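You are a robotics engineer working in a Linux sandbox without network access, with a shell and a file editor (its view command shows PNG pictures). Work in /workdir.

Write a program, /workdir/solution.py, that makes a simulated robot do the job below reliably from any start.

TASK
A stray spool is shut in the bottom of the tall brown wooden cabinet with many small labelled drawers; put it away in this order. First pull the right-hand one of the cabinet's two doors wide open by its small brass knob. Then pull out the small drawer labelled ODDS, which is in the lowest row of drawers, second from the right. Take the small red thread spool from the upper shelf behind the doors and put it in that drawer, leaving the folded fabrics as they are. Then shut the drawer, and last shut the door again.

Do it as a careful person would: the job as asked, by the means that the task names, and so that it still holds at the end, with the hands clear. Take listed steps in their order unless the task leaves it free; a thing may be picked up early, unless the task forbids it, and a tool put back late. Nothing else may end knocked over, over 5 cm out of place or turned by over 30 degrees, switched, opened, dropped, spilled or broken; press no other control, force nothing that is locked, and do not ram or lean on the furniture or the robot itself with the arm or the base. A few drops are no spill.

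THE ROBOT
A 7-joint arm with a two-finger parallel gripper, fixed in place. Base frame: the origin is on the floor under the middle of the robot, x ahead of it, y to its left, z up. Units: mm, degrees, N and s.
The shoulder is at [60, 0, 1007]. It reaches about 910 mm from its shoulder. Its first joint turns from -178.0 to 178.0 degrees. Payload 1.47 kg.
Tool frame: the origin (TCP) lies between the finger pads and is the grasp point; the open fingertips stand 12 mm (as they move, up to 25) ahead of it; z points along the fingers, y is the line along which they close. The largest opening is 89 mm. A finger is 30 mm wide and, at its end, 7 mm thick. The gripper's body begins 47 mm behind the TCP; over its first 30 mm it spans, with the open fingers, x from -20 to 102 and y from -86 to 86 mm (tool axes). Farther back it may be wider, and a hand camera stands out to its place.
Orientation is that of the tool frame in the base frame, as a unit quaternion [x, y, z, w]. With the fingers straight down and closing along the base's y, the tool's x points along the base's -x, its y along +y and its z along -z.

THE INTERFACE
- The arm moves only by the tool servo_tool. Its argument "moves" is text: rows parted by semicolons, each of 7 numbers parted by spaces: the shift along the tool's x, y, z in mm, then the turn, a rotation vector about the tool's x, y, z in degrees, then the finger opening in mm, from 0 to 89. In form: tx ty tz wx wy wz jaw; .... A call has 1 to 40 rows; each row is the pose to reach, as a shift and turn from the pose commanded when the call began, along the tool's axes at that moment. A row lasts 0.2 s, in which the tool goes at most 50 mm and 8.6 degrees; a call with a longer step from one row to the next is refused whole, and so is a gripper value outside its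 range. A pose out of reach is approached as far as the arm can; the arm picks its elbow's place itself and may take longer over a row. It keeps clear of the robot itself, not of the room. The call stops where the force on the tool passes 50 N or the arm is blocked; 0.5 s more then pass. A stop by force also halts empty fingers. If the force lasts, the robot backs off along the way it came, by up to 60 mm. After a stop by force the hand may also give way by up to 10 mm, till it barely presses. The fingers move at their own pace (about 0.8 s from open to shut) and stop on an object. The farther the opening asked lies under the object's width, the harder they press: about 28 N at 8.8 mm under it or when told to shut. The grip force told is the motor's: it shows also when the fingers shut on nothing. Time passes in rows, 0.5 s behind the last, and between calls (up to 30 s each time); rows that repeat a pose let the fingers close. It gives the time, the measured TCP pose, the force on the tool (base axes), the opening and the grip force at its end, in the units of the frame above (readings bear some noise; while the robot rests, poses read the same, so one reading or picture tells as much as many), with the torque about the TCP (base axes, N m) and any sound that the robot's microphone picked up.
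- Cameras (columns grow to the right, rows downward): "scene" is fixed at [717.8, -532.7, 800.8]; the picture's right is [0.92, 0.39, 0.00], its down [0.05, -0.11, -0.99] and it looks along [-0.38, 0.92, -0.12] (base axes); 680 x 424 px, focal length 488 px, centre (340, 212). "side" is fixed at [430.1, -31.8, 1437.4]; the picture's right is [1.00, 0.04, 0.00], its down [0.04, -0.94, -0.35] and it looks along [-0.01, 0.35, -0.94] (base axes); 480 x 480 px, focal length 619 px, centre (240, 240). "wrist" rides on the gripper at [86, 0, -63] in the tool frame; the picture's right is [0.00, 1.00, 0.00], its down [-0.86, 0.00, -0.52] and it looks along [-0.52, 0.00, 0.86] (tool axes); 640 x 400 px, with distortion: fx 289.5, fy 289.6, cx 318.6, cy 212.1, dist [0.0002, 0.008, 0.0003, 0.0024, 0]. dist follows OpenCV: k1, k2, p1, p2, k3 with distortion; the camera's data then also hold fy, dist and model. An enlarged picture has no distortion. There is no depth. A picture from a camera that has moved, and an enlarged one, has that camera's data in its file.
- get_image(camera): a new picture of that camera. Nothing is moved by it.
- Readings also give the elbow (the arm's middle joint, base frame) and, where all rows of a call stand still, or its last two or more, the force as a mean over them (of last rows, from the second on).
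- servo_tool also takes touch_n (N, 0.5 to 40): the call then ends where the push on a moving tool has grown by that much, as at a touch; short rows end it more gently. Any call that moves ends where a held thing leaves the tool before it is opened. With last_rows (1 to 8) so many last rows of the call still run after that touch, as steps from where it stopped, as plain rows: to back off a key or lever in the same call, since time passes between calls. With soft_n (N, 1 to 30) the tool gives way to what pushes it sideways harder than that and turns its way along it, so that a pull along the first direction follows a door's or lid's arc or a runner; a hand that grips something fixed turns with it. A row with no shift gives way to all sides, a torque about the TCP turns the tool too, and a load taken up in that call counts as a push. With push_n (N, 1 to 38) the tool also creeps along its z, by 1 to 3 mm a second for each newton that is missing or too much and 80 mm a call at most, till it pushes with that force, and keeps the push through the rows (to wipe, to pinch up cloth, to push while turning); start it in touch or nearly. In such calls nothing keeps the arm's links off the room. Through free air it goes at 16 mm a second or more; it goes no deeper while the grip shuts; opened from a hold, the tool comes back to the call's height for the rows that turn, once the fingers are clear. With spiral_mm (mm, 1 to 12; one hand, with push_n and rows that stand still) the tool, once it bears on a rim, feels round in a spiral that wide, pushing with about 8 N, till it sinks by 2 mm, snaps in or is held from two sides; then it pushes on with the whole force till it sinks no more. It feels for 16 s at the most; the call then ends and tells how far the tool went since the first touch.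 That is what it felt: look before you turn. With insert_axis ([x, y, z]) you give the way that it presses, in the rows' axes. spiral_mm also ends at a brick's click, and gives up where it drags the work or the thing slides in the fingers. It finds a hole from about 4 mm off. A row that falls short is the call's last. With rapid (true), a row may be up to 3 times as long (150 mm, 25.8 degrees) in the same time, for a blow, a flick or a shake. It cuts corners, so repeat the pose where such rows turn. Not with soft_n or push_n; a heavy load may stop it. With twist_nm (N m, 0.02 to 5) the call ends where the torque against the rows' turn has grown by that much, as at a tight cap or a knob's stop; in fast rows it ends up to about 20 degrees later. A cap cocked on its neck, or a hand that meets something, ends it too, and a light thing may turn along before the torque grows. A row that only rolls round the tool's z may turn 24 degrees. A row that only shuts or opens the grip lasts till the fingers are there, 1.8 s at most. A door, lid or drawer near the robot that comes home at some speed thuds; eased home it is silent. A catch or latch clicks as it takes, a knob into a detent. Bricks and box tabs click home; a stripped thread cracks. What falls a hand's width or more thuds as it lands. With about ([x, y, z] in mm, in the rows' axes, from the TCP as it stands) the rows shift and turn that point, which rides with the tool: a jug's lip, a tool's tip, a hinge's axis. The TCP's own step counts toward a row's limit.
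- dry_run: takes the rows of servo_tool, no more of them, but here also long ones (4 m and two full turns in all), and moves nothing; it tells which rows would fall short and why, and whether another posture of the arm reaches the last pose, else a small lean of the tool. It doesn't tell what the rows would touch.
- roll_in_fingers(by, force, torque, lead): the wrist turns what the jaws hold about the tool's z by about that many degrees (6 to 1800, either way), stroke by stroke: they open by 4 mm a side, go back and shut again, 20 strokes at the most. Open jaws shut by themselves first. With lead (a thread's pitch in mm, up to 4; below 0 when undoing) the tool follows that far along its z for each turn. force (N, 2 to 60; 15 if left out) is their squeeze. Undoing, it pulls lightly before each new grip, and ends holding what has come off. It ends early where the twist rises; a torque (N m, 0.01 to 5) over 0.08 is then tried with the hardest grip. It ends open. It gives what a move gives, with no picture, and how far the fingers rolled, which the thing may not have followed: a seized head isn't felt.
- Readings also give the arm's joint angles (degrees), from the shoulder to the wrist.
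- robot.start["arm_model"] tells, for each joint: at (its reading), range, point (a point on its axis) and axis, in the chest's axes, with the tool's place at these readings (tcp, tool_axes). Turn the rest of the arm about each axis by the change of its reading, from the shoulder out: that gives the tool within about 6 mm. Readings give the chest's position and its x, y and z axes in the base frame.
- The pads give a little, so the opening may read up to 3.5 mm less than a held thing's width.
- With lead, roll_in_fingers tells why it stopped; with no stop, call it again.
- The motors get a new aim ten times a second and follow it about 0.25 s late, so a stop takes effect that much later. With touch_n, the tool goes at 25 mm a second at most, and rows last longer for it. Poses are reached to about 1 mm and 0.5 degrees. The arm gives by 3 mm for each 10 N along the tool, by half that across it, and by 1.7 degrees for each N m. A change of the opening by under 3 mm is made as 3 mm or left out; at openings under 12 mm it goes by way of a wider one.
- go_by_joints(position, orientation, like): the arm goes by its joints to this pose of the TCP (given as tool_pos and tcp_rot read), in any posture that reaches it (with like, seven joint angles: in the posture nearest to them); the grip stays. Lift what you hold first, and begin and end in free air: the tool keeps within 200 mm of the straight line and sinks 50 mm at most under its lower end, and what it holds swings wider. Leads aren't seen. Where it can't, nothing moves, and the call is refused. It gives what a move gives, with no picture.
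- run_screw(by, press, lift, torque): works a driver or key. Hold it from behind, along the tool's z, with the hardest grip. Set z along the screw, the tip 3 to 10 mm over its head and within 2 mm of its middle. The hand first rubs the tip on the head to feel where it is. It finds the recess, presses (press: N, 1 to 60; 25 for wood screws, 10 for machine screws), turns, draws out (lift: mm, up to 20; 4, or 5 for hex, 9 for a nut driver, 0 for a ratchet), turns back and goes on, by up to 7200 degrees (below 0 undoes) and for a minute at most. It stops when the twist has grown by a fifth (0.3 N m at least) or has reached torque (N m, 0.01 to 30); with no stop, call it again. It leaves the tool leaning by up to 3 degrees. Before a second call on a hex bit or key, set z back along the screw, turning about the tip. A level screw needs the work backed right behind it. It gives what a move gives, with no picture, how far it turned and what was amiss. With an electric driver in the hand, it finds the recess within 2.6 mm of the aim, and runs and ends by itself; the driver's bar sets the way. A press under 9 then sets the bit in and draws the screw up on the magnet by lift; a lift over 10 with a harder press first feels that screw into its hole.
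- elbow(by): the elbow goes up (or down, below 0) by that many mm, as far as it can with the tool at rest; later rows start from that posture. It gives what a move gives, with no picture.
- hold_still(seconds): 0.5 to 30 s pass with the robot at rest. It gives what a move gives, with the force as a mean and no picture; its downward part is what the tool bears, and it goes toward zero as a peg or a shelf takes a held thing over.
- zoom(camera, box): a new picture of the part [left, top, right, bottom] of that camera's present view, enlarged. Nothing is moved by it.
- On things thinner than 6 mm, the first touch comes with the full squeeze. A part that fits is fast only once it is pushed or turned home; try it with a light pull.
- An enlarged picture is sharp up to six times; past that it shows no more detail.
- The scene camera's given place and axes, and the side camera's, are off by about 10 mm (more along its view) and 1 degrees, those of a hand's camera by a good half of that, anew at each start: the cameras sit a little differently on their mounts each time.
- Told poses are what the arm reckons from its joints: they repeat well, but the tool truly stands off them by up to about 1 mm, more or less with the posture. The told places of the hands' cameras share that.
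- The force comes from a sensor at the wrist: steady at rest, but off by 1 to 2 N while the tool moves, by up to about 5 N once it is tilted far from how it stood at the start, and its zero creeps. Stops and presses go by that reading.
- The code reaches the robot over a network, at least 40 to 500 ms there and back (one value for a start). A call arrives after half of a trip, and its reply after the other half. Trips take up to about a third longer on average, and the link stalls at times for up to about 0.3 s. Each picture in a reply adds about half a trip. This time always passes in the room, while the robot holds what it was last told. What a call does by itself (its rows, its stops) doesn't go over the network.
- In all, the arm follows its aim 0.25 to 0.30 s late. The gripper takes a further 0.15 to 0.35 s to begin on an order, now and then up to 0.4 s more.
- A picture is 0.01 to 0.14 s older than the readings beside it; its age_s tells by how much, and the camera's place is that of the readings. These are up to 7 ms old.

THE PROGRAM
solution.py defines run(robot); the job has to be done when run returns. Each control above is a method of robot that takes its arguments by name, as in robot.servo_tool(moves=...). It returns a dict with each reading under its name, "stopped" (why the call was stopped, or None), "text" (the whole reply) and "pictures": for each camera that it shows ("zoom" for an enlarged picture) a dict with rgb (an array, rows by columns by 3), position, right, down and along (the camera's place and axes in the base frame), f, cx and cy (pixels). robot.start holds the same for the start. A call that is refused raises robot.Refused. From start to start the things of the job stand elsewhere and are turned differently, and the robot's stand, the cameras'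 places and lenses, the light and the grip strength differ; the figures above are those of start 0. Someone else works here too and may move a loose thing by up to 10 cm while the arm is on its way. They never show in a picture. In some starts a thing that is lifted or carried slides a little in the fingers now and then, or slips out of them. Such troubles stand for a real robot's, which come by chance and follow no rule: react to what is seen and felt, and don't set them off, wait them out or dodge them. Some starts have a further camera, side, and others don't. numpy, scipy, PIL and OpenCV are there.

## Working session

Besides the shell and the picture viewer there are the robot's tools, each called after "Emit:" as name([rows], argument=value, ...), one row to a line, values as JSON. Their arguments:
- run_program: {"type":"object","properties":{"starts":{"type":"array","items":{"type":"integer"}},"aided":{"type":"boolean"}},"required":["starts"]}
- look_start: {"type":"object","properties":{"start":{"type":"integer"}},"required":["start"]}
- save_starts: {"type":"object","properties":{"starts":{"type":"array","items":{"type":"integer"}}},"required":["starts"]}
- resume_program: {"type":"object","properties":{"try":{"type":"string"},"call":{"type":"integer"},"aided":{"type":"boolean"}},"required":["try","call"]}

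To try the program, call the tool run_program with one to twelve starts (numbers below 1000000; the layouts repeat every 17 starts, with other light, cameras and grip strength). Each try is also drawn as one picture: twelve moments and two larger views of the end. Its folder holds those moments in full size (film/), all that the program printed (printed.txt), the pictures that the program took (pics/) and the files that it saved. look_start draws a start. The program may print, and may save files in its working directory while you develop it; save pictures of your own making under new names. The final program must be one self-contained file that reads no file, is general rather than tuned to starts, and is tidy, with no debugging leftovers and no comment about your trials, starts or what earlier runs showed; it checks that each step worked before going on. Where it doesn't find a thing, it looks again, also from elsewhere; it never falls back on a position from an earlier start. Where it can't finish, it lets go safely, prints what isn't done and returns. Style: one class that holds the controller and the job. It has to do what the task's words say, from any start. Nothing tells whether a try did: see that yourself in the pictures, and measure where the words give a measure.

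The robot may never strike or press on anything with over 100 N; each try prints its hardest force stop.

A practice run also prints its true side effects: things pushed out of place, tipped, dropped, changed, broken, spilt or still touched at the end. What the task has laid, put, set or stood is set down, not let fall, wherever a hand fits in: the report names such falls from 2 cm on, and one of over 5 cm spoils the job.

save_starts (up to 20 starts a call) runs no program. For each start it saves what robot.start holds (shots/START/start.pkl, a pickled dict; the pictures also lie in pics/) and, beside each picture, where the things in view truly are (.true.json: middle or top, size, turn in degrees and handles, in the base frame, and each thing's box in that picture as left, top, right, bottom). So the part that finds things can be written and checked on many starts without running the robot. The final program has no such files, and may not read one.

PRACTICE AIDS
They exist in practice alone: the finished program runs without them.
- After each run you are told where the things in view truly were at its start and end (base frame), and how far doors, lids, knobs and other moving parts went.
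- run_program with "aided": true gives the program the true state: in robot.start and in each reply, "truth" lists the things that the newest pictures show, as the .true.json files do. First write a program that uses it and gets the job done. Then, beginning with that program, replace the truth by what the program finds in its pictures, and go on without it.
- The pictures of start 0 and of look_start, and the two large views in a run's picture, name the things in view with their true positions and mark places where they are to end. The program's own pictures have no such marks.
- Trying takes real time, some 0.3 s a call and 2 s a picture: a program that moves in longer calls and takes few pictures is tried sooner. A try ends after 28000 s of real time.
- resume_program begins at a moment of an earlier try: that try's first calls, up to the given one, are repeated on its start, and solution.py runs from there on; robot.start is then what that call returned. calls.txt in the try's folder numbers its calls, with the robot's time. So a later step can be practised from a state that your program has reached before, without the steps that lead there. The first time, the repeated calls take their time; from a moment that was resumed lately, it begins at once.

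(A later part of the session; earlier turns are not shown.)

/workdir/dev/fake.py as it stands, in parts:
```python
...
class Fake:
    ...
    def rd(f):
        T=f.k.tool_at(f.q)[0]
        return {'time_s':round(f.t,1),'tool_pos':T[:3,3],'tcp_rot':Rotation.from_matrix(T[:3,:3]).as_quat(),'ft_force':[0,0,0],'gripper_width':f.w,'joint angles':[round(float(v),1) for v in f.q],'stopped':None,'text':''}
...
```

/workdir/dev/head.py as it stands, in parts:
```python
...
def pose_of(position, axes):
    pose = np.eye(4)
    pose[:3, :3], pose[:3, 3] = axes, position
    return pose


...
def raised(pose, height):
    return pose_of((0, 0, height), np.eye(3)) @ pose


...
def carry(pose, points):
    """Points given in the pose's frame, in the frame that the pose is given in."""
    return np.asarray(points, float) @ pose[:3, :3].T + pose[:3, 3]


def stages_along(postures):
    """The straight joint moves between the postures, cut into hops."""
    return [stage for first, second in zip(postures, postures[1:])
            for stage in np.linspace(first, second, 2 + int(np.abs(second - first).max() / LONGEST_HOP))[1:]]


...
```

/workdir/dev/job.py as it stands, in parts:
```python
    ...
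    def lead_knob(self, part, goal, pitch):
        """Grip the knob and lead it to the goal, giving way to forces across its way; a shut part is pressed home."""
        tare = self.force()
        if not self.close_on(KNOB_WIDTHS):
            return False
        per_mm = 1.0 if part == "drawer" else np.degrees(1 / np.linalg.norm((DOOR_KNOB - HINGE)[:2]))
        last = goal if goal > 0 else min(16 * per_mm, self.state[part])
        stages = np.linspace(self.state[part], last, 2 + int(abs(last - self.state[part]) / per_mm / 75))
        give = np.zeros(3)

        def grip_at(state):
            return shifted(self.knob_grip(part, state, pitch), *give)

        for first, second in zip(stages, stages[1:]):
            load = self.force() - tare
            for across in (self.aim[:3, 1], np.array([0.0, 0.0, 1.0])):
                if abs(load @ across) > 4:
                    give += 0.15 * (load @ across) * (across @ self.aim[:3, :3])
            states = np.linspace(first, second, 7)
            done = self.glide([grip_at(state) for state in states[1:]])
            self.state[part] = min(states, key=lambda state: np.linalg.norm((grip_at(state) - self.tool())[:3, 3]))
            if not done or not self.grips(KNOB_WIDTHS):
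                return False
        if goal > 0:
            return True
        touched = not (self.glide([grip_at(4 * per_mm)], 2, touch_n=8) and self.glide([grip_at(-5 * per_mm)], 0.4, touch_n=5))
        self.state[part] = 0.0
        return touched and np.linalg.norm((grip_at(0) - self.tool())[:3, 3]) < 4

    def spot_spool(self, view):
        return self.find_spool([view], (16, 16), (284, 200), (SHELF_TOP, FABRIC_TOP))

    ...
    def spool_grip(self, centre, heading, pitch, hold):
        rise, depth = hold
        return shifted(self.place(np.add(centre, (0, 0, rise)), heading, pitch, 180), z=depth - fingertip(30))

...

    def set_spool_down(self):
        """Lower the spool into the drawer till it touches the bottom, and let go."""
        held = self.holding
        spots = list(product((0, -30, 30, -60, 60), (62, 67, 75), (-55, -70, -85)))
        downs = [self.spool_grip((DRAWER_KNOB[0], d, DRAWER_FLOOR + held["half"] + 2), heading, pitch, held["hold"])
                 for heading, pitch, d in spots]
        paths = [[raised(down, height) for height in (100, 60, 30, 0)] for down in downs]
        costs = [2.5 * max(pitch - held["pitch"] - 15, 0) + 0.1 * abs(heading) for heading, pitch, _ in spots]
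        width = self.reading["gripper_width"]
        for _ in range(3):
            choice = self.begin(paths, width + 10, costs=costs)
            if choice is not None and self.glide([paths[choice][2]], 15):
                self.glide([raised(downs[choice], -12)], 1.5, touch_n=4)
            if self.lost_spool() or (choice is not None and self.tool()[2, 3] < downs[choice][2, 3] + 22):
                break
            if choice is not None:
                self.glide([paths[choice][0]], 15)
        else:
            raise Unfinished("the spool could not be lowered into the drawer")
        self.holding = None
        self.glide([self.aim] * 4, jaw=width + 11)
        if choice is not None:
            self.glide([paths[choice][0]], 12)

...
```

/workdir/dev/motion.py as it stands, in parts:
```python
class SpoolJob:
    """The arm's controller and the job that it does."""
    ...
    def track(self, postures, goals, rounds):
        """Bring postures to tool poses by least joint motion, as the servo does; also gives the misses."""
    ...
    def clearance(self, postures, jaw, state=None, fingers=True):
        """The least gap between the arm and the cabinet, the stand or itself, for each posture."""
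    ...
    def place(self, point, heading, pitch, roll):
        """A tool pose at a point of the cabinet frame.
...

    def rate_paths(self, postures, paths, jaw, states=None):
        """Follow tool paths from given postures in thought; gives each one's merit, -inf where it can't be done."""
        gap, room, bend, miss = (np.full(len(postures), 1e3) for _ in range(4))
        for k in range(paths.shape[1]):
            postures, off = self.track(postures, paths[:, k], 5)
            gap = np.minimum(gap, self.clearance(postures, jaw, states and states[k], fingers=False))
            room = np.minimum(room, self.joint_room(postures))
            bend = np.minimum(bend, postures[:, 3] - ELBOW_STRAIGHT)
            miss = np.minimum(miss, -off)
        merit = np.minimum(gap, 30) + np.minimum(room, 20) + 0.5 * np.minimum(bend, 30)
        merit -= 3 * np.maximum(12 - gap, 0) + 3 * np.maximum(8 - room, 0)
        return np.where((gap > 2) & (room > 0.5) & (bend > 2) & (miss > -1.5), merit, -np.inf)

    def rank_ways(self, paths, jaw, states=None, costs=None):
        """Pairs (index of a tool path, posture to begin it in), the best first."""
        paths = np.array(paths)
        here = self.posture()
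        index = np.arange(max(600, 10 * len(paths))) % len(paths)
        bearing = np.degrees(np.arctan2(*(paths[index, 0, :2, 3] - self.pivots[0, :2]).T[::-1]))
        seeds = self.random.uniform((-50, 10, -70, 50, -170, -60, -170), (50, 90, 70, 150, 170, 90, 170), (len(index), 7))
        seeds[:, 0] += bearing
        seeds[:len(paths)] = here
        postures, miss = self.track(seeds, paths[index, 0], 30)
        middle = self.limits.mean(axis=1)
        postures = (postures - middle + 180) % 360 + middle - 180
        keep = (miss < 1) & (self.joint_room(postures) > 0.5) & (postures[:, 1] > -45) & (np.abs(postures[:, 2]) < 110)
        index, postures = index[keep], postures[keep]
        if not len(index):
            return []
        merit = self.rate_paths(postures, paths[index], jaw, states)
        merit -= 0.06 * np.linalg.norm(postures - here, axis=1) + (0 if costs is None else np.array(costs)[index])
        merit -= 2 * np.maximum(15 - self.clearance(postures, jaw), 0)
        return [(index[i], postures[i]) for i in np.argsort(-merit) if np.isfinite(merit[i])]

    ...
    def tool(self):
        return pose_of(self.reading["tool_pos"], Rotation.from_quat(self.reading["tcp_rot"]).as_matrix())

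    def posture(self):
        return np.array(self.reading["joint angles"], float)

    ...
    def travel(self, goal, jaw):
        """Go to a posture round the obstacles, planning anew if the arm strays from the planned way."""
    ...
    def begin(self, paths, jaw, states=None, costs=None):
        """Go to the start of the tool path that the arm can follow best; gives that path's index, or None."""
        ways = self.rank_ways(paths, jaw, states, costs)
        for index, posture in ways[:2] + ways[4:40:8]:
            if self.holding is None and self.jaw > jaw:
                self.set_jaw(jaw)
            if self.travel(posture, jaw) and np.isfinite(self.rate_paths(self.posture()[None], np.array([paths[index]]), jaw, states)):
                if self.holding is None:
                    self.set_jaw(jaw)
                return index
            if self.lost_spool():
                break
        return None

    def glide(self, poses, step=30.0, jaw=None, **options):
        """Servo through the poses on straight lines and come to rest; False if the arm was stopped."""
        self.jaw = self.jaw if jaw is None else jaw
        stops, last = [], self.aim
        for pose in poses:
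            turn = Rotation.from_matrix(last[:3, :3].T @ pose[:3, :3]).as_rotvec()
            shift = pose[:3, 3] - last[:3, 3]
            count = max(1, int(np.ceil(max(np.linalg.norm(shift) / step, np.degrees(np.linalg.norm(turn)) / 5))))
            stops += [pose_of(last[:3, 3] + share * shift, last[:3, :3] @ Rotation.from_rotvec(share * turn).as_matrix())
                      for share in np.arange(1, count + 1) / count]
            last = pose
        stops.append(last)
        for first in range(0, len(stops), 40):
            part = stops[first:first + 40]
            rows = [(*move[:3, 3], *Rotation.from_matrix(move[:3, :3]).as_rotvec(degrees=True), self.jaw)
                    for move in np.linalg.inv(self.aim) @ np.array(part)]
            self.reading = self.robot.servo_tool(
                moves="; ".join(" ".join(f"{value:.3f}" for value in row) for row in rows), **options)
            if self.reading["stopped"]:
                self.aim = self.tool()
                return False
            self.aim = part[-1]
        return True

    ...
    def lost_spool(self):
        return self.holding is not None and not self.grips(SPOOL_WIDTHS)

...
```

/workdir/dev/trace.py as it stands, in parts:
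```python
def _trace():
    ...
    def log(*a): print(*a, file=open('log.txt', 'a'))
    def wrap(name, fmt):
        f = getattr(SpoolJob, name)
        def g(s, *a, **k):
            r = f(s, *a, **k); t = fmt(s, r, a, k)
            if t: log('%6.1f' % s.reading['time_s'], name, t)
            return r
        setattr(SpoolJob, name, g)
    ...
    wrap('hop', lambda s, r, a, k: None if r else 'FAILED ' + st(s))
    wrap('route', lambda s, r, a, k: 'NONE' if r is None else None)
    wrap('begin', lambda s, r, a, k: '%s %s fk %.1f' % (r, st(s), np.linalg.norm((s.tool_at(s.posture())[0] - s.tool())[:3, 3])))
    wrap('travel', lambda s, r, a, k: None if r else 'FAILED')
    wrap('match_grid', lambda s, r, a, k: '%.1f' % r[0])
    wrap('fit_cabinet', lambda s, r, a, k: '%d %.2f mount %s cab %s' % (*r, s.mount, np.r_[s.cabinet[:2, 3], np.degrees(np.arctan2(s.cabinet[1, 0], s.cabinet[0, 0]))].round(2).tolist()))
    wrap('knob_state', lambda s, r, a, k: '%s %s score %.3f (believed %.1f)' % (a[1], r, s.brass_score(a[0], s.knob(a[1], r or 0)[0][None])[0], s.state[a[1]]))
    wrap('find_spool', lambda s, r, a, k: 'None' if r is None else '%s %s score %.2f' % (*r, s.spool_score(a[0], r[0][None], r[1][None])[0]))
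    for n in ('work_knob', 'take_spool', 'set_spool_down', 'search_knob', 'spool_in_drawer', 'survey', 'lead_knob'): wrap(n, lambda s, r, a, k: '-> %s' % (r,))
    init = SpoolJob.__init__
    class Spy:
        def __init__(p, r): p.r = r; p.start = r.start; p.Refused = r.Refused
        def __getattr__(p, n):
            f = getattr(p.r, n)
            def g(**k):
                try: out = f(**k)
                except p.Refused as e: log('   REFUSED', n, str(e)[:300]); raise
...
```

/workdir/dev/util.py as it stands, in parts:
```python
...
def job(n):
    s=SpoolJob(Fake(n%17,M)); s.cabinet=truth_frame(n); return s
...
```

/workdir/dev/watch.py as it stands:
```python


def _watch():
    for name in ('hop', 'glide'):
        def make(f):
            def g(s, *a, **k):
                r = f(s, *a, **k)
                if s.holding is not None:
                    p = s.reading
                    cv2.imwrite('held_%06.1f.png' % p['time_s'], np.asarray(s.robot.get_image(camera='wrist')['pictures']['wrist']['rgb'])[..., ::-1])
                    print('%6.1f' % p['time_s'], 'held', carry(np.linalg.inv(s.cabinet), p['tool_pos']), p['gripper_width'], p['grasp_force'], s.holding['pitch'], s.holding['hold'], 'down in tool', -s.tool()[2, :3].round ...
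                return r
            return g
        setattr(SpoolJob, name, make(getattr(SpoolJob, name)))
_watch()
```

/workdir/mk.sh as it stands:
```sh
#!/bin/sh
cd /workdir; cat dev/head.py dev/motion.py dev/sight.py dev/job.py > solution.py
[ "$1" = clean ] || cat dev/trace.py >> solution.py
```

Emit:
run_program(starts=[10,16])

```text
start 10: the program ran to its end; ended at 302 s after 207 calls; force stops 0; side effects: none; picture: runs/018_start10/film.png
truly, at the start (base frame, mm): button cabinet right door middle [583.0, 371.0, 381.0], turned to 0.0 degrees (shut 0.0, open 100.0); odds drawer middle [611.0, 442.0, 728.0], slid to 0.0 (shut 0.0, open 144.0); brown large button drawer middle [526.0, 526.0, 983.0], slid to 0.0 (shut 0.0, open 144.0); black large button drawer middle [526.0, 526.0, 898.0], slid to 0.0 (shut 0.0, open 144.0); yellow large button drawer middle [526.0, 526.0, 1068.0], slid to 0.0 (shut 0.0, open 144.0); purple large button drawer middle [441.0, 611.0, 983.0], slid to 0.0 (shut 0.0, open 144.0); beige large button drawer middle [611.0, 442.0, 983.0], slid to 0.0 (shut 0.0, open 144.0); grey large button drawer middle [441.0, 611.0, 898.0], slid to 0.0 (shut 0.0, open 144.0); thimbles drawer middle [611.0, 442.0, 898.0], slid to 0.0 (shut 0.0, open 144.0); chalk drawer middle [526.0, 526.0, 813.0], slid to 0.0 (shut 0.0, open 144.0); orange large button drawer middle [441.0, 611.0, 1068.0], slid to 0.0 (shut 0.0, open 144.0); green large button drawer middle [611.0, 442.0, 1068.0], slid to 0.0 (shut 0.0, open 144.0); blanks drawer middle [441.0, 611.0, 813.0], slid to 0.0 (shut 0.0, open 144.0); tapes drawer middle [611.0, 442.0, 813.0], slid to 0.0 (shut 0.0, open 144.0); spares drawer middle [526.0, 526.0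, 728.0], slid to 0.0 (shut 0.0, open 144.0); white small button drawer middle [441.0, 611.0, 1153.0], slid to 0.0 (shut 0.0, open 144.0)
truly, at the end (base frame, mm): button cabinet right door middle [582.0, 370.0, 381.0], turned to 0.1 degrees (shut 0.0, open 100.0); odds drawer middle [611.0, 442.0, 728.0], slid to -0.0 (shut 0.0, open 144.0); chalk drawer middle [526.0, 526.0, 813.0], slid to 0.0 (shut 0.0, open 144.0); black large button drawer middle [526.0, 526.0, 898.0], slid to 0.0 (shut 0.0, open 144.0); tapes drawer middle [611.0, 442.0, 813.0], slid to 0.0 (shut 0.0, open 144.0); thimbles drawer middle [611.0, 442.0, 898.0], slid to 0.0 (shut 0.0, open 144.0); spares drawer middle [526.0, 526.0, 728.0], slid to 0.0 (shut 0.0, open 144.0); brown large button drawer middle [526.0, 526.0, 983.0], slid to 0.0 (shut 0.0, open 144.0); blanks drawer middle [441.0, 611.0, 813.0], slid to 0.0 (shut 0.0, open 144.0); grey large button drawer middle [441.0, 611.0, 898.0], slid to 0.0 (shut 0.0, open 144.0); beige large button drawer middle [611.0, 442.0, 983.0], slid to 0.0 (shut 0.0, open 144.0); spools drawer middle [441.0, 611.0, 728.0], slid to 0.0 (shut 0.0, open 144.0); purple large button drawer middle [441.0, 611.0, 983.0], slid to 0.0 (shut 0.0, open 144.0); yellow large button drawer middle [526.0, 526.0, 1068.0], slid to 0.0 (shut 0.0, open 144.0); tabs drawer middle [696.0, 357.0, 813.0], slid to 0.0 (shut 0.0, open 144.0); snaps drawer middle [696.0, 357.0, 898.0], slid to 0.0 (shut 0.0, open 144.0)
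truly, parts that move: button cabinet right door turns from 0 (shut) to 100 (open) degrees: 0 at the start, 0 to 95.3 on the way, 0.1 at the end; odds drawer slides from 0 (shut) to 144 (open) mm: 0 at the start, 0 to 137.9 on the way, -0 at the end; brown large button drawer slides from 0 (shut) to 144 (open) mm: 0 at the start, 0 to 0 on the way, 0 at the end; black large button drawer slides from 0 (shut) to 144 (open) mm: 0 at the start, 0 to 0 on the way, 0 at the end; yellow large button drawer slides from 0 (shut) to 144 (open) mm: 0 at the start, 0 to 0 on the way, 0 at the end; purple large button drawer slides from 0 (shut) to 144 (open) mm: 0 at the start, 0 to 0 on the way, 0 at the end; beige large button drawer slides from 0 (shut) to 144 (open) mm: 0 at the start, 0 to 0 on the way, 0 at the end; grey large button drawer slides from 0 (shut) to 144 (open) mm: 0 at the start, 0 to 0 on the way, 0 at the end
The spool is in the drawer ODDS; the drawer and the door are shut.

start 16: the program ran to its end; ended at 241 s after 175 calls; force stops 0; side effects: none; picture: runs/018_start16/film.png
truly, at the start (base frame, mm): button cabinet right door middle [618.0, 335.0, 381.0], turned to 0.0 degrees (shut 0.0, open 100.0); odds drawer middle [646.0, 406.0, 728.0], slid to 0.0 (shut 0.0, open 144.0); white large button drawer middle [392.0, 661.0, 898.0], slid to 0.0 (shut 0.0, open 144.0); bobbins drawer middle [392.0, 661.0, 813.0], slid to 0.0 (shut 0.0, open 144.0); grey large button drawer middle [476.0, 576.0, 898.0], slid to 0.0 (shut 0.0, open 144.0); blue large button drawer middle [392.0, 661.0, 983.0], slid to 0.0 (shut 0.0, open 144.0); blanks drawer middle [476.0, 576.0, 813.0], slid to 0.0 (shut 0.0, open 144.0); purple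 large button drawer middle [476.0, 576.0, 983.0], slid to 0.0 (shut 0.0, open 144.0)
truly, at the end (base frame, mm): button cabinet right door middle [618.0, 335.0, 381.0], turned to -0.0 degrees (shut 0.0, open 100.0); odds drawer middle [646.0, 406.0, 728.0], slid to -0.0 (shut 0.0, open 144.0); chalk drawer middle [561.0, 491.0, 813.0], slid to 0.0 (shut 0.0, open 144.0); black large button drawer middle [561.0, 491.0, 898.0], slid to 0.0 (shut 0.0, open 144.0); tapes drawer middle [646.0, 406.0, 813.0], slid to 0.0 (shut 0.0, open 144.0); thimbles drawer middle [646.0, 406.0, 898.0], slid to 0.0 (shut 0.0, open 144.0); spares drawer middle [561.0, 491.0, 728.0], slid to 0.0 (shut 0.0, open 144.0); brown large button drawer middle [561.0, 491.0, 983.0], slid to 0.0 (shut 0.0, open 144.0); blanks drawer middle [476.0, 576.0, 813.0], slid to 0.0 (shut 0.0, open 144.0); grey large button drawer middle [476.0, 576.0, 898.0], slid to 0.0 (shut 0.0, open 144.0); beige large button drawer middle [646.0, 406.0, 983.0], slid to 0.0 (shut 0.0, open 144.0); spools drawer middle [476.0, 576.0, 728.0], slid to 0.0 (shut 0.0, open 144.0); purple large button drawer middle [476.0, 576.0, 983.0], slid to 0.0 (shut 0.0, open 144.0); yellow large button drawer middle [561.0, 491.0, 1068.0], slid to 0.0 (shut 0.0, open 144.0); tabs drawer middle [731.0, 321.0, 813.0], slid to 0.0 (shut 0.0, open 144.0); snaps drawer middle [731.0, 321.0, 898.0], slid to 0.0 (shut 0.0, open 144.0)
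truly, parts that move: button cabinet right door turns from 0 (shut) to 100 (open) degrees: 0 at the start, 0 to 96.2 on the way, -0 at the end; odds drawer slides from 0 (shut) to 144 (open) mm: 0 at the start, 0 to 137.6 on the way, -0 at the end; white large button drawer slides from 0 (shut) to 144 (open) mm: 0 at the start, 0 to 0 on the way, 0 at the end; bobbins drawer slides from 0 (shut) to 144 (open) mm: 0 at the start, 0 to 0 on the way, 0 at the end; grey large button drawer slides from 0 (shut) to 144 (open) mm: 0 at the start, 0 to 0 on the way, 0 at the end; blue large button drawer slides from 0 (shut) to 144 (open) mm: 0 at the start, 0 to 0 on the way, 0 at the end; blanks drawer slides from 0 (shut) to 144 (open) mm: 0 at the start, 0 to 0 on the way, 0 at the end; purple large button drawer slides from 0 (shut) to 144 (open) mm: 0 at the start, 0 to 0 on the way, 0 at the end
The spool is in the drawer ODDS; the drawer and the door are shut.
```

```bash
cd /workdir && for s in 10 16; do grep -E "held|take_spool|set_spool|find_spool" runs/018_start$s/log.txt | cut -c1-170; echo; done; python - <<'EOF'
import cv2,glob,numpy as np
rows=[]
for s in (10,16):
    fs=sorted(glob.glob(f'/workdir/runs/018_start{s}/held_*.png')); print(len(fs))
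    ims=[]
    for f in fs[:30]:
        im=cv2.imread(f)[110:330,220:420]; im=cv2.resize(im,(128,140)); cv2.putText(im,f[-9:-4],(2,10),0,.35,(0,255,255)); ims.append(im)
    while len(ims)%10: ims.append(np.zeros_like(ims[0]))
    rows+= [np.hstack(ims[i:i+10]) for i in range(0,len(ims),10)]
cv2.imwrite('/workdir/v.png',np.vstack(rows))
EOF
```

```text
 107.3 find_spool [115.6  61.  402. ] [0. 0. 1.] score 0.89
 115.2 find_spool [115.  60. 402.] [0. 0. 1.] score 0.94
 115.2 find_spool [115.2  60.4 402. ] [0. 0. 1.] score 0.90
 127.3 take_spool -> False
 133.9 find_spool [ 47.   71.4 402. ] [0. 0. 1.] score 0.92
 151.1 find_spool [ 47.4  68.6 402. ] [0. 0. 1.] score 0.81
 151.1 find_spool [ 46.6  70.8 402. ] [0. 0. 1.] score 0.85
 160.9 held [ 66.2  28.9 427.7] 29.9 21.8 30 (9, 0) down in tool [ 8.7 -0.   5. ]
 163.2 held [ 66.6  28.7 423.7] 29.9 22.1 30 (9, 0) down in tool [ 8.7 -0.   4.9]
 168.3 take_spool -> False
 174.8 find_spool [ 57.  49. 402.] [0. 0. 1.] score 0.94
 182.8 find_spool [ 56.  48. 402.] [0. 0. 1.] score 0.86
 182.8 find_spool [ 56.4  48.6 402. ] [0. 0. 1.] score 0.86
 191.6 held [ 63.8  32.6 427.3] 29.9 21.9 30 (8, 11) down in tool [ 8.7 -0.   5. ]
 193.8 held [ 90.8 -23.  448.6] 29.9 22.4 30 (8, 11) down in tool [8.7 0.  5. ]
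 193.8 take_spool -> True
 196.7 held [  7.9 -67.3 425.2] 29.9 22.5 30 (8, 11) down in tool [ 7.8 -1.3  6.1]
 198.1 held [ -96.3 -120.3  430.9] 29.9 22.4 30 (8, 11) down in tool [ 6.7 -2.7  7. ]
 199.6 held [-202.  -180.9  467.6] 29.9 22.4 30 (8, 11) down in tool [ 5.6 -3.9  7.3]
 201.2 held [-295.3 -250.3  531.5] 29.9 22.0 30 (8, 11) down in tool [ 4.7 -4.9  7.3]
 202.5 held [-361.8 -327.3  612.3] 29.9 21.3 30 (8, 11) down in tool [ 4.3 -5.6  7.1]
 204.0 held [-393.3 -406.5  697.5] 29.9 22.1 30 (8, 11) down in tool [ 4.4 -5.8  6.8]
 206.2 held [-268.3 -234.1  717.1] 29.9 22.0 30 (8, 11) down in tool [ 4.1 -4.   8.2]
 207.8 held [ -86.6 -116.5  769.5] 29.5 21.7 30 (8, 11) down in tool [ 4.2 -2.   8.9]
 209.4 held [120.7 -77.4 853.8] 29.5 21.4 30 (8, 11) down in tool [4.7 0.  8.8]
 212.4 held [118.9 -75.7 782.6] 29.5 21.8 30 (8, 11) down in tool [ 4.7 -0.   8.8]
 217.4 held [119.4 -75.3 756.4] 29.5 21.7 30 (8, 11) down in tool [ 4.7 -0.   8.8]
 222.5 set_spool_down -> None

 100.4 find_spool [123.6  41.6 402. ] [0. 0. 1.] score 0.89
 107.9 find_spool [123.6  40.6 402. ] [0. 0. 1.] score 0.92
 107.9 find_spool [123.6  41.2 402. ] [0. 0. 1.] score 0.90
 116.8 held [122.4  26.8 434.3] 30.8 20.4 50 (10, 9) down in tool [ 6.5 -0.   7.6]
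 118.8 held [116.8 -35.8 456. ] 30.8 21.3 50 (10, 9) down in tool [ 6.4 -0.1  7.7]
 118.8 take_spool -> True
 122.0 held [ 177.4 -200.2  379.9] 30.8 20.8 50 (10, 9) down in tool [ 2.9 -0.3  9.6]
 123.5 held [ 241.4 -404.2  365.1] 30.8 21.0 50 (10, 9) down in tool [-0.8  0.2 10. ]
 124.8 held [ 265.5 -612.2  417.6] 30.8 20.7 50 (10, 9) down in tool [-3.5  1.6  9.2]
 126.9 held [ 352.3 -548.8  484.7] 30.8 20.8 50 (10, 9) down in tool [-1.6  2.2  9.6]
 128.2 held [ 422.2 -491.6  572.3] 30.8 21.1 50 (10, 9) down in tool [0.4 3.  9.5]
 129.4 held [ 472.9 -445.2  673.6] 30.8 20.7 50 (10, 9) down in tool [2.3 3.9 8.9]
 130.7 held [ 502.9 -411.   781.8] 30.8 20.6 50 (10, 9) down in tool [4.1 4.7 7.8]
 132.0 held [ 513.2 -389.4  895.2] 29.5 21.2 50 (10, 9) down in tool [5.5 5.4 6.3]
 133.4 held [ 416.8 -240.1  869.5] 29.5 20.8 50 (10, 9) down in tool [5.7 3.4 7.5]
 134.7 held [ 279.5 -134.   857.3] 29.5 20.8 50 (10, 9) down in tool [5.5 1.6 8.2]
 136.8 held [120.7 -77.8 857.2] 29.5 20.8 50 (10, 9) down in tool [4.7 0.  8.8]
 139.6 held [119.4 -76.9 786.8] 29.5 21.2 50 (10, 9) down in tool [4.7 0.  8.8]
 144.9 held [119.7 -76.1 758.2] 29.5 20.7 50 (10, 9) down in tool [4.7 0.  8.8]
 149.7 set_spool_down -> None

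15
15
```

View /workdir/v.png

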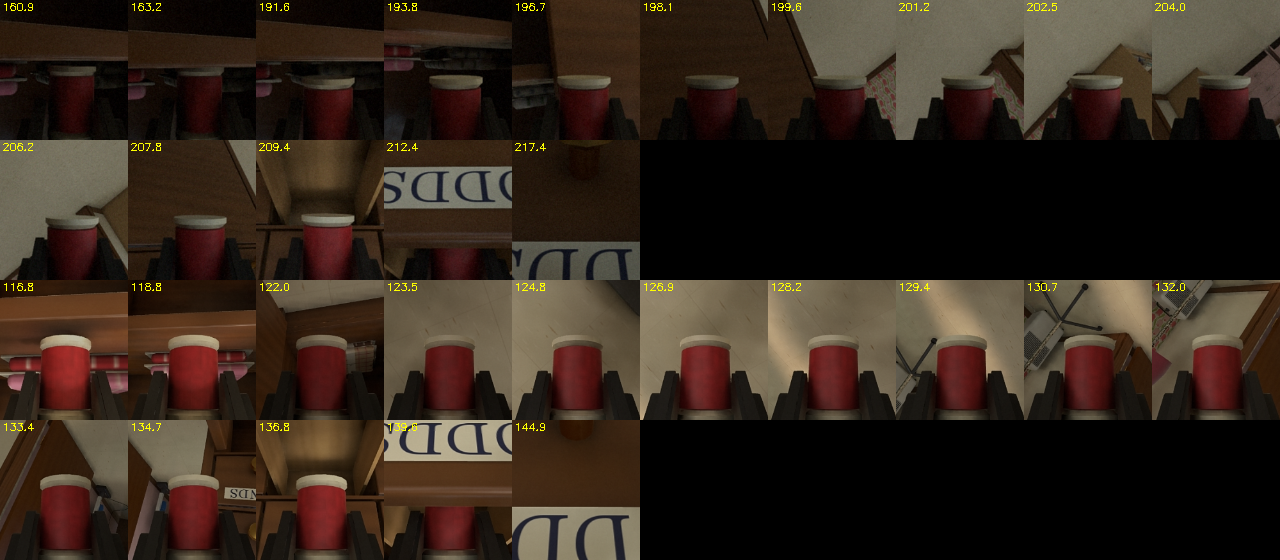

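```bash
cd /workdir
cat dev/util.py dev/fake.py; for d in runs/016_start* runs/018_start*; do grep -B1 "lead_knob -> " $d/log.txt | grep glide | tail -n 2 | cut -c1-60,110-150; done
```

```text
import sys,time,glob,json,cv2,numpy as np; sys.path.insert(0,'/workdir/dev'); sys.path.insert(0,'/workdir')
import solution as M
from solution import *
from fake import Fake
np.set_printoptions(precision=1,suppress=True,linewidth=200)
def load(f):
    c=json.load(open(f[:-4]+'.json')); c['rgb']=cv2.imread(f)[:,:,::-1].copy(); return c
def truth_frame(n):
    L={0:(666,50,45),1:(666,50,45),2:(616,50,-45),3:(616,100,45),4:(666,50,45),5:(666,100,45),6:(666,-250,0),7:(616,50,45),8:(666,-50,45),9:(666,-350,0),10:(666,0,45),11:(666,100,45),12:(666,-50,45),13:(616,50,0),14:(666,50,45),15:(666,-50,45),16:(666,50,45)}
    d,u,yaw=L[n%17]; R=turn_z(yaw-90); return pose_of(R@(u,d,0),R)
def job(n):
    s=SpoolJob(Fake(n%17,M)); s.cabinet=truth_frame(n); return s
def err(T,n):
    E=np.linalg.inv(truth_frame(n))@T; return np.array([*carry(E,(80,0,0))[:2]-(80,0),np.degrees(np.arctan2(E[1,0],E[0,0]))])
"""Kinematic stand-in for the robot, for offline checks of the planner."""
import pickle,json,time,numpy as np
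from scipy.spatial.transform import Rotation
class Fake:
    class Refused(Exception): pass
    def __init__(f,n,M):
        f.M=M; f.start=pickle.load(open(f'/workdir/shots/{n}/start.pkl','rb'))
        f.start['truth']=[t for c in f.start['pictures'] for t in json.load(open(f'/workdir/shots/{n}/pics/000_{c}.true.json'))['things']]
        f.k=M.SpoolJob(f); f.q=np.array(f.start['joint angles'],float); f.w=89; f.t=0; f.hops=0
    def rd(f):
        T=f.k.tool_at(f.q)[0]
        return {'time_s':round(f.t,1),'tool_pos':T[:3,3],'tcp_rot':Rotation.from_matrix(T[:3,:3]).as_quat(),'ft_force':[0,0,0],'gripper_width':f.w,'joint angles':[round(float(v),1) for v in f.q],'stopped':None,'text':''}
    def go_by_joints(f,position,orientation,like):
        f.t+=1+np.abs(f.q-like).max()/50; f.hops+=1; f.q=np.array(like); return f.rd()
    def servo_tool(f,moves,**k):
        T=f.k.tool_at(f.q)[0]
        for r in moves.split(';'):
            v=np.array(r.split(),float); f.w=max(v[6],24); f.t+=.2
            f.q=f.k.track(f.q[None],(T@f.M.pose_of(v[:3],Rotation.from_rotvec(v[3:6],degrees=True).as_matrix()))[None],3)[0][0]
        f.t+=.7; return f.rd()
    def get_image(f,camera): return f.rd()
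  64.9 glide pos [ 359.  -251.7  563.1] h97 p55 F [-1.2  1.5p 83  
  95.7 glide pos [ 121.1 -173.4  736.4] h0 p35 F [3.6 0.9 1.1  
 234.6 glide pos [ 40.8 -31.6 563. ] h-1 p55 F [ 4.3 -5.   2  
 263.6 glide pos [ 40.8 -35.1 563.5] h-1 p55 F [ 1.5 -2.1  0 stopped in row 13: the force on the tool
 257.5 glide pos [120.6 -36.5 736.1] h0 p35 F [ 2.2 -0.8 -0. stopped in row 14: the force on the tool
 300.6 glide pos [ 40.1 -33.3 563.5] h-1 p55 F [ 2.4 -0.3  08 stopped in row 15: the force on the too
 218.0 glide pos [120.3 -34.1 738.2] h-0 p45 F [1.5 0.3 0. ]topped in row 14: the force on the tool c
 259.0 glide pos [ 40.2 -34.1 562.6] h0 p55 F [-0.9 -1.4  3.stopped in row 10: the force on the tool 
 186.2 glide pos [120.7 -35.8 736.2] h-0 p36 F [ 0.1 -1.8  04 stopped in row 16: the force on the too
 224.5 glide pos [ 40.7 -32.9 562.6] h-1 p56 F [ 1.3 -0.1  07 stopped in row 23: the force on the too
 151.2 glide pos [120.7 -35.9 736. ] h-0 p35 F [ 1.1 -0.6 -04 stopped in row 16: the force on the too
 187.4 glide pos [ 40.7 -33.9 562.5] h-1 p55 F [1.2 0.1 3.3]topped in row 21: the force on the tool c
 280.0 glide pos [120.3 -34.  738.4] h0 p45 F [ 0.6 -0.6  0.5 stopped in row 15: the force on the too
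 329.3 glide pos [ 39.8 -33.7 562.8] h-0 p55 F [ 1.6 -0.6  0 stopped in row 15: the force on the tool
 252.3 glide pos [120.2 -33.6 738.5] h0 p45 F [ 1.8 -0.5  0.5 stopped in row 18: the force on the too
 292.8 glide pos [ 40.  -33.  563.1] h-1 p55 F [1.2 0.2 2.9]topped in row 22: the force on the tool c
 190.6 glide pos [120.6 -36.5 736.4] h-0 p35 F [-2.3 -1.6  05 stopped in row 14: the force on the too
 231.3 glide pos [ 40.6 -31.8 563.2] h-0 p55 F [-2.6 -1.5  06 stopped in row 24: the force on the too
```

```bash
cd /workdir && ./mk.sh clean && cat > dev/t_carry.py <<'EOF'
exec(open('/workdir/dev/util.py').read())
import re
cases=[]
for d in sorted(glob.glob('/workdir/runs/01[268]_start*')):
    L=open(d+'/log.txt').read().split('\n'); n=int(d.split('start')[1])
    for i,l in enumerate(L):
        if 'take_spool -> True' in l:
            g=[x for x in L[:i] if ' glide ' in x][-1]
            q=np.array(eval(re.search(r'q (\[.*?\])',g).group(1)),float); p=int(re.search(r' p(\d+)',g).group(1))
            cases.append((n,q,p))
def setup(n,q,p):
    s=job(n); s.robot.q=q.copy(); s.reading=s.robot.rd(); s.reading['gripper_width']=30; s.robot.w=30; s.aim=s.tool(); s.state={'door':96.,'drawer':138.}; s.route_gap=35.
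    s.holding={'pitch':p,'hold':(10,9),'half':22.,'grip':s.aim}; return s
if __name__=='__main__':
  for n,q,p in cases:
    s=setup(n,q,p); inv=np.linalg.inv(s.cabinet); T=inv@s.tool(); z=T[:3,2]; h0=np.degrees(np.arctan2(-z[0],z[1])); p0=-np.degrees(np.arcsin(z[2]))
    opts=list(product((-30,40,120,200),(-210,-260),(-30,0,30),(45,62,80),(0,-30,30)))
    paths=[]
    for u,d,h,pp,hf in opts:
        down=inv@s.spool_grip((120,-70,733),hf,62,(10,9))
        K=np.array([[*T[:3,3],h0,p0],[u,d,540,h,pp],[u,d,840,h,pp],[*down[:3,3]+(0,0,100),hf,62],[*down[:3,3],hf,62]])
        P=np.vstack([np.linspace(a,b,5)[1:] for a,b in zip(K,K[1:])])
        paths.append([s.place(k[:3],k[3],k[4],180) for k in P])
    t=time.time(); m=s.rate_paths(np.tile(q,(len(paths),1)),np.array(paths),40.)
    print(n,q,p,'ok',np.isfinite(m).sum(),[(opts[i],round(m[i])) for i in np.argsort(-m)[:2] if np.isfinite(m[i])],'%.1fs'%(time.time()-t))
EOF
OMP_NUM_THREADS=1 python dev/t_carry.py
```

```text
1 [ -6. 101.  40.  78.   3. -12.  98.] 50 ok 91 [((200, -210, 0, 80, 0), 48), ((200, -260, 0, 80, 0), 48)] 0.1s
11 [ -5. 103.  42.  78.   6. -14.  95.] 50 ok 114 [((200, -210, -30, 62, 0), 48), ((200, -260, -30, 62, 0), 48)] 0.2s
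3 [  5.  95.  20.  92.  -9. -39. 146.] 50 ok 52 [((-30, -210, 30, 80, 0), 48), ((120, -260, 0, 80, 0), 48)] 0.2s
5 [ -5. 103.  40.  80.   7. -28. 110.] 50 ok 128 [((200, -210, 0, 80, 0), 48), ((-30, -260, 30, 80, 0), 48)] 0.2s
7 [ -4.  98.  28.  93. -15. -32. 131.] 50 ok 48 [((200, -260, 0, 80, 0), 48), ((200, -260, 30, 80, 0), 48)] 0.2s
10 [  6. 104.  42.  81.  10. -31. 106.] 50 ok 57 [((200, -210, 0, 62, 0), 48), ((120, -210, 0, 62, 0), 48)] 0.2s
12 [ 30.  96.  18.  85.  10. -40. 152.] 50 ok 22 [((200, -260, 30, 80, 0), 48), ((200, -210, -30, 62, 0), 43)] 0.2s
14 [ 13.  96.  20.  84.  -3. -34. 148.] 50 ok 53 [((200, -210, 0, 80, 0), 48), ((-30, -260, 30, 80, 0), 48)] 0.2s
15 [ 43.  91.  -6.  76. 157.  49.  12.] 30 ok 32 [((200, -260, 30, 45, 0), 48), ((120, -210, 30, 45, 0), 48)] 0.2s
16 [  8. 100.  32.  84.   6. -36. 127.] 50 ok 79 [((-30, -210, 30, 80, 0), 48), ((120, -260, -30, 80, 0), 48)] 0.2s
4 [ 42.  89. -17.  80. 158.  47.  25.] 37 ok 71 [((200, -260, 0, 62, 0), 48), ((-30, -210, 30, 45, 0), 48)] 0.2s
8 [ 29.  96.  18.  83.   9. -38. 151.] 50 ok 23 [((200, -260, 30, 80, 0), 48), ((200, -210, -30, 62, 0), 44)] 0.1s
10 [ 46.  92. -16.  78. 147.  59.  22.] 30 ok 66 [((200, -210, 0, 62, 0), 48), ((200, -260, 0, 62, 0), 48)] 0.2s
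16 [  8. 100.  32.  84.   5. -35. 128.] 50 ok 74 [((-30, -210, 30, 80, 0), 48), ((120, -260, -30, 80, 0), 48)] 0.2s
```

```bash
cd /workdir && python - <<'EOF'
import re
def sub(f,a,b):
    t=open(f).read(); assert t.count(a)==1,(f,a,t.count(a)); open(f,'w').write(t.replace(a,b))
sub('dev/head.py','''def stages_along(postures):''','''def poses_between(first, second, count):
    """Evenly spaced poses on the straight way from the first to the second, the first left out."""
    turn = Rotation.from_matrix(first[:3, :3].T @ second[:3, :3]).as_rotvec()
    shares = np.arange(1, count + 1)[:, None] / count
    return [pose_of(position, first[:3, :3] @ axes) for position, axes in
            zip(first[:3, 3] + shares * (second - first)[:3, 3], Rotation.from_rotvec(shares * turn).as_matrix())]


def stages_along(postures):''')
sub('dev/motion.py','''            turn = Rotation.from_matrix(last[:3, :3].T @ pose[:3, :3]).as_rotvec()
            shift = pose[:3, 3] - last[:3, 3]
            count = max(1, int(np.ceil(max(np.linalg.norm(shift) / step, np.degrees(np.linalg.norm(turn)) / 5))))
            stops += [pose_of(last[:3, 3] + share * shift, last[:3, :3] @ Rotation.from_rotvec(share * turn).as_matrix())
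                      for share in np.arange(1, count + 1) / count]
            last = pose
''','''            turn = np.degrees(Rotation.from_matrix(last[:3, :3].T @ pose[:3, :3]).magnitude())
            count = np.ceil(max(np.linalg.norm((pose - last)[:3, 3]) / step, turn / 5, 1))
            stops += poses_between(last, pose, int(count))
            last = pose
''')
sub('dev/motion.py','''            if self.travel(posture, jaw) and np.isfinite(self.rate_paths(self.posture()[None], np.array([paths[index]]), jaw, states)):
''','''            if self.travel(posture, jaw) and self.can_follow(paths[index], jaw, states):
''')
sub('dev/motion.py','''    def rank_ways(self''','''    def can_follow(self, path, jaw, states=None):
        return np.isfinite(self.rate_paths(self.posture()[None], np.array([path]), jaw, states)[0])

    def rank_ways(self''')
sub('dev/job.py','''    def set_spool_down(self):
''','''    def carry_up(self, paths, jaw, costs):
        """Servo round the open drawer's front to the start of one of the tool paths; gives its index, or None."""
        options, ways, burdens = [], [], []
        for u, d, heading, pitch in product((-30, 40, 120, 200), (-210, -260), (-30, 0, 30), (45, 62, 80)):
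            low, high = (self.place((u, d, z), heading, pitch, 180) for z in (540, 840))
            rise = poses_between(self.aim, low, 5) + poses_between(low, high, 6)
            for index in np.argsort(costs)[:9]:
                options.append((index, [low, high, paths[index][0]]))
                ways.append(rise + poses_between(high, paths[index][0], 4) + paths[index][1:])
                length = np.linalg.norm(np.diff(np.array([self.aim] + ways[-1])[:, :3, 3], axis=0), axis=1).sum()
                burdens.append(costs[index] + 0.03 * length)
        merits = self.rate_paths(np.tile(self.posture(), (len(ways), 1)), np.array(ways), jaw)
        best = np.argmax(merits - burdens)
        index, corners = options[best]
        return index if merits[best] > 35 and self.glide(corners) and self.can_follow(paths[index], jaw) else None

    def set_spool_down(self):
''')
sub('dev/job.py','''        for _ in range(3):
            choice = self.begin(paths, width + 10, costs=costs)
            if choice is not None and self.glide([paths[choice][2]], 15):
                self.glide([raised(downs[choice], -12)], 1.5, touch_n=4)
            if self.lost_spool() or (choice is not None and self.tool()[2, 3] < downs[choice][2, 3] + 22):
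''','''        for approach in (self.carry_up, self.begin, self.begin, self.begin):
            choice = approach(paths, width + 10, costs=costs)
            if choice is not None and self.glide([paths[choice][2]], 15):
                self.glide([raised(downs[choice], -12)], 1.5, touch_n=4)
            if self.lost_spool() or (choice is not None and self.tool()[2, 3] < downs[choice][2, 3] + 22):
''')
sub('dev/job.py','''self.glide([grip_at(-5 * per_mm)], 0.4, touch_n=5))
        self.state[part] = 0.0
        return touched and np.linalg.norm((grip_at(0) - self.tool())[:3, 3]) < 4''','''self.glide([grip_at(-9 * per_mm)], 0.4, touch_n=5))
        self.state[part] = 0.0
        overshoot = (self.tool() - grip_at(0))[:3, 3] @ self.cabinet[:3, 1]
        return touched and -3 < overshoot < 8''')
sub('dev/job.py','(16, 16), (284, 200)','(0, 16), (284, 200)')
sub('dev/trace.py',"    for n in ('work_knob',","    wrap('carry_up', lambda s, r, a, k: '-> %s' % r)\n    for n in ('work_knob',")
EOF
./mk.sh clean; cat > dev/t_carry2.py <<'EOF'
src=open('/workdir/dev/t_carry.py').read().split("if __name__")[0]; exec(src)
for n,q,p in cases:
    s=setup(n,q,p); log=[]
    g=s.glide
    def gl(poses,*a,**k):
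        r=g(poses,*a,**k); s.reading['gripper_width']=30; log.append([carry(np.linalg.inv(s.cabinet),P[:3,3]).round() .tolist() for P in poses]); return r
    s.glide=gl; t=time.process_time(); s.set_spool_down(); print(n,'%.1fs'%(time.process_time()-t),s.robot.hops,log[0],s.posture())
EOF
OMP_NUM_THREADS=1 python dev/t_carry2.py
```

```text
1 0.6s 0 [[120.0, -210.0, 540.0], [120.0, -210.0, 840.0], [120.0, -77.0, 857.0]] [-20.   65.   85.8 103.9  94.7 -58.6  42.8]
11 0.7s 0 [[120.0, -210.0, 540.0], [120.0, -210.0, 840.0], [120.0, -77.0, 857.0]] [ -5.9  18.8  31.8 127.6   3.5  10.1 154. ]
3 0.7s 0 [[120.0, -210.0, 540.0], [120.0, -210.0, 840.0], [120.0, -77.0, 857.0]] [ -8.3  10.7  34.  136.6  24.9   9.  135.2]
5 0.7s 0 [[120.0, -210.0, 540.0], [120.0, -210.0, 840.0], [120.0, -77.0, 857.0]] [-22.3  60.7  80.1  97.6 104.2 -52.7  30.8]
7 0.7s 0 [[200.0, -210.0, 540.0], [200.0, -210.0, 840.0], [120.0, -77.0, 857.0]] [ 13.6   7.1  19.1 139.8  31.6   7.2 136.4]
10 0.7s 0 [[120.0, -210.0, 540.0], [120.0, -210.0, 840.0], [120.0, -77.0, 857.0]] [-85.  -24.4 123.1 127.4  67.   21.7 120.6]
12 0.7s 0 [[200.0, -260.0, 540.0], [200.0, -260.0, 840.0], [120.0, -77.0, 857.0]] [-79.9 -22.5 125.  129.3  61.9  17.1 130. ]
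14 0.7s 0 [[200.0, -210.0, 540.0], [200.0, -210.0, 840.0], [120.0, -77.0, 857.0]] [ 13.5  14.7  18.7 130.8  14.7   8.3 151.5]
15 0.7s 0 [[120.0, -210.0, 540.0], [120.0, -210.0, 840.0], [120.0, -77.0, 857.0]] [ 72.3  13.9 -26.7 132.8  36.1   8.3 148.2]
16 0.7s 0 [[120.0, -210.0, 540.0], [120.0, -210.0, 840.0], [120.0, -77.0, 857.0]] [-17.4  52.6  75.2 102.9 107.2 -47.1  38.9]
4 0.7s 0 [[120.0, -210.0, 540.0], [120.0, -210.0, 840.0], [120.0, -77.0, 857.0]] [ 79.5  21.7 -47.2 125.6  62.7  21.3 117.3]
8 0.6s 0 [[200.0, -260.0, 540.0], [200.0, -260.0, 840.0], [120.0, -77.0, 857.0]] [-81.8 -21.5 127.2 129.6  60.   16.  131.2]
10 0.7s 0 [[120.0, -210.0, 540.0], [120.0, -210.0, 840.0], [120.0, -77.0, 857.0]] [ 79.   17.4 -39.4 129.2  53.8  14.3 128.8]
16 0.7s 0 [[120.0, -210.0, 540.0], [120.0, -210.0, 840.0], [120.0, -77.0, 857.0]] [-17.1  51.9  74.6 102.8 108.  -46.5  38.6]
```

```bash
cd /workdir && python - <<'EOF'
def sub(f,a,b):
    t=open(f).read(); assert t.count(a)==1,(f,a,t.count(a)); open(f,'w').write(t.replace(a,b))
sub('dev/motion.py','''        gap, room, bend, miss = (np.full(len(postures), 1e3) for _ in range(4))
        for k in range(paths.shape[1]):
            postures, off = self.track(postures, paths[:, k], 5)
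''','''        gap, room, bend, miss = (np.full(len(postures), 1e3) for _ in range(4))
        swing = np.zeros(len(postures))
        for k in range(paths.shape[1]):
            before, (postures, off) = postures, self.track(postures, paths[:, k], 5)
            swing = np.maximum(swing, np.abs(postures - before).max(axis=1))
''')
sub('dev/motion.py','''        merit -= 3 * np.maximum(12 - gap, 0) + 3 * np.maximum(8 - room, 0)
''','''        merit -= 3 * np.maximum(12 - gap, 0) + 3 * np.maximum(8 - room, 0) + np.clip(swing - 14, 0, 15) * (paths.shape[1] > 4)
''')
EOF
./mk.sh clean; OMP_NUM_THREADS=1 python dev/t_carry2.py
```

```text
1 0.6s 0 [[200.0, -210.0, 540.0], [200.0, -210.0, 840.0], [120.0, -77.0, 857.0]] [ 21.1  14.3  11.8 130.4  21.7   8.9 146.1]
11 0.7s 0 [[200.0, -210.0, 540.0], [200.0, -210.0, 840.0], [120.0, -77.0, 857.0]] [ -3.4  18.4  29.6 127.6   6.8  10.2 151.5]
3 0.7s 0 [[120.0, -210.0, 540.0], [120.0, -210.0, 840.0], [120.0, -77.0, 857.0]] [ -8.3  10.7  34.  136.6  24.9   9.  135.2]
5 0.7s 0 [[200.0, -210.0, 540.0], [200.0, -210.0, 840.0], [120.0, -77.0, 857.0]] [ 33.4  16.5  -5.5 125.1  39.5  14.6 127.1]
7 0.7s 0 [[200.0, -210.0, 540.0], [200.0, -210.0, 840.0], [120.0, -77.0, 857.0]] [ 13.6   7.1  19.1 139.8  31.6   7.2 136.4]
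10 0.7s 0 [[200.0, -210.0, 540.0], [200.0, -210.0, 840.0], [120.0, -77.0, 857.0]] [-14.9  59.4  82.7 107.6  95.5 -55.6  51.6]
12 0.7s 0 [[40.0, -210.0, 540.0], [40.0, -210.0, 840.0], [120.0, -77.0, 857.0]] [ 48.1  11.9  -4.5 134.6  14.5   5.7 164.9]
14 0.7s 0 [[200.0, -210.0, 540.0], [200.0, -210.0, 840.0], [120.0, -77.0, 857.0]] [ 13.5  14.7  18.7 130.8  14.7   8.3 151.5]
15 0.7s 0 [[200.0, -210.0, 540.0], [200.0, -210.0, 840.0], [120.0, -62.0, 857.0]] [ 71.9  16.4 -26.6 129.4  37.2   9.7 147.7]
16 0.7s 0 [[40.0, -210.0, 540.0], [40.0, -210.0, 840.0], [120.0, -77.0, 857.0]] [ 35.2  14.2  -1.7 129.4  32.9  10.5 137.6]
4 0.7s 0 [[120.0, -210.0, 540.0], [120.0, -210.0, 840.0], [120.0, -77.0, 857.0]] [ 79.5  21.7 -47.2 125.6  62.7  21.3 117.3]
8 1.3s 9 [[120.0, -77.0, 787.0]] [ -8.   54.   78.9 109.5  96.8 -52.9  59.5]
10 0.6s 0 [[200.0, -210.0, 540.0], [200.0, -210.0, 840.0], [120.0, -77.0, 857.0]] [ 91.1  22.1 -52.4 127.9  63.4  19.3 122.6]
16 0.6s 0 [[40.0, -210.0, 540.0], [40.0, -210.0, 840.0], [120.0, -77.0, 857.0]] [ 33.7  14.2  -0.2 129.5  31.8  10.3 138.5]
```

```bash
cd /workdir && python - <<'EOF'
def sub(f,a,b):
    t=open(f).read(); assert t.count(a)==1,(f,a,t.count(a)); open(f,'w').write(t.replace(a,b))
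sub('dev/motion.py','''    def rate_paths(self, postures, paths, jaw, states=None):
        """Follow tool paths from given postures in thought; gives each one's merit, -inf where it can't be done."""
''','''    def rate_paths(self, postures, paths, jaw, states=None, calm=np.inf):
        """Follow tool paths from given postures in thought; gives each one's merit, -inf where it can't be done.

        A joint that turns by more than calm from one pose to the next lowers the merit.
        """
''')
sub('dev/motion.py',"np.clip(swing - 14, 0, 15) * (paths.shape[1] > 4)","np.maximum(swing - calm, 0)")
sub('dev/job.py',"np.array(ways), jaw)","np.array(ways), jaw, calm=14)")
sub('dev/job.py',"merits[best] > 35","merits[best] > 30")
sub('dev/job.py',"product((-30, 40, 120, 200), (-210, -260), (-30, 0, 30), (45, 62, 80))","product((-30, 40, 120, 200), (-210, -260, -310), (-30, 0, 30), (45, 62, 80))")
sub('dev/trace.py',"    wrap('carry_up', lambda s, r, a, k: '-> %s' % r)\n","""    wrap('carry_up', lambda s, r, a, k: '-> %s' % r)
    glide0 = SpoolJob.glide
    def glide1(s, poses, *a, **k):
        if len(poses) == 3 and s.holding is not None:
            q = s.posture()[None]; low = 99
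            for A, B in zip([s.aim] + poses, poses):
                for P in poses_between(A, B, 12): q = s.track(q, P[None], 5)[0]; low = min(low, s.clearance(q, 40.)[0])
            log('   carry via', [carry(np.linalg.inv(s.cabinet), P[:3, 3]).round().tolist() for P in poses], 'predicted', q[0].round(), 'gap %.0f' % low)
        return glide0(s, poses, *a, **k)
    SpoolJob.glide = glide1
""")
EOF
./mk.sh clean; OMP_NUM_THREADS=1 python dev/t_carry2.py; ./mk.sh
```

```text
1 0.8s 0 [[200.0, -210.0, 540.0], [200.0, -210.0, 840.0], [120.0, -77.0, 857.0]] [ 21.1  14.3  11.8 130.4  21.7   8.9 146.1]
11 0.9s 0 [[200.0, -210.0, 540.0], [200.0, -210.0, 840.0], [120.0, -77.0, 857.0]] [ -3.4  18.4  29.6 127.6   6.8  10.2 151.5]
3 0.9s 0 [[120.0, -210.0, 540.0], [120.0, -210.0, 840.0], [120.0, -77.0, 857.0]] [ -8.3  10.7  34.  136.6  24.9   9.  135.2]
5 0.9s 0 [[200.0, -210.0, 540.0], [200.0, -210.0, 840.0], [120.0, -77.0, 857.0]] [ 33.4  16.5  -5.5 125.1  39.5  14.6 127.1]
7 0.9s 0 [[200.0, -210.0, 540.0], [200.0, -210.0, 840.0], [120.0, -77.0, 857.0]] [ 13.6   7.1  19.1 139.8  31.6   7.2 136.4]
10 0.9s 0 [[200.0, -210.0, 540.0], [200.0, -210.0, 840.0], [120.0, -77.0, 857.0]] [-14.9  59.4  82.7 107.6  95.5 -55.6  51.6]
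12 0.9s 0 [[40.0, -210.0, 540.0], [40.0, -210.0, 840.0], [120.0, -77.0, 857.0]] [ 48.1  11.9  -4.5 134.6  14.5   5.7 164.9]
14 0.9s 0 [[200.0, -210.0, 540.0], [200.0, -210.0, 840.0], [120.0, -77.0, 857.0]] [ 13.5  14.7  18.7 130.8  14.7   8.3 151.5]
15 0.9s 0 [[200.0, -210.0, 540.0], [200.0, -210.0, 840.0], [120.0, -62.0, 857.0]] [ 71.9  16.4 -26.6 129.4  37.2   9.7 147.7]
16 0.9s 0 [[40.0, -210.0, 540.0], [40.0, -210.0, 840.0], [120.0, -77.0, 857.0]] [ 35.2  14.2  -1.7 129.4  32.9  10.5 137.6]
4 0.9s 0 [[120.0, -210.0, 540.0], [120.0, -210.0, 840.0], [120.0, -77.0, 857.0]] [ 79.5  21.7 -47.2 125.6  62.7  21.3 117.3]
8 0.8s 0 [[200.0, -260.0, 540.0], [200.0, -260.0, 840.0], [120.0, -77.0, 857.0]] [-81.8 -21.5 127.2 129.6  60.   16.  131.2]
10 0.9s 0 [[200.0, -210.0, 540.0], [200.0, -210.0, 840.0], [120.0, -77.0, 857.0]] [ 91.1  22.1 -52.4 127.9  63.4  19.3 122.6]
16 0.9s 0 [[40.0, -210.0, 540.0], [40.0, -210.0, 840.0], [120.0, -77.0, 857.0]] [ 33.7  14.2  -0.2 129.5  31.8  10.3 138.5]
```

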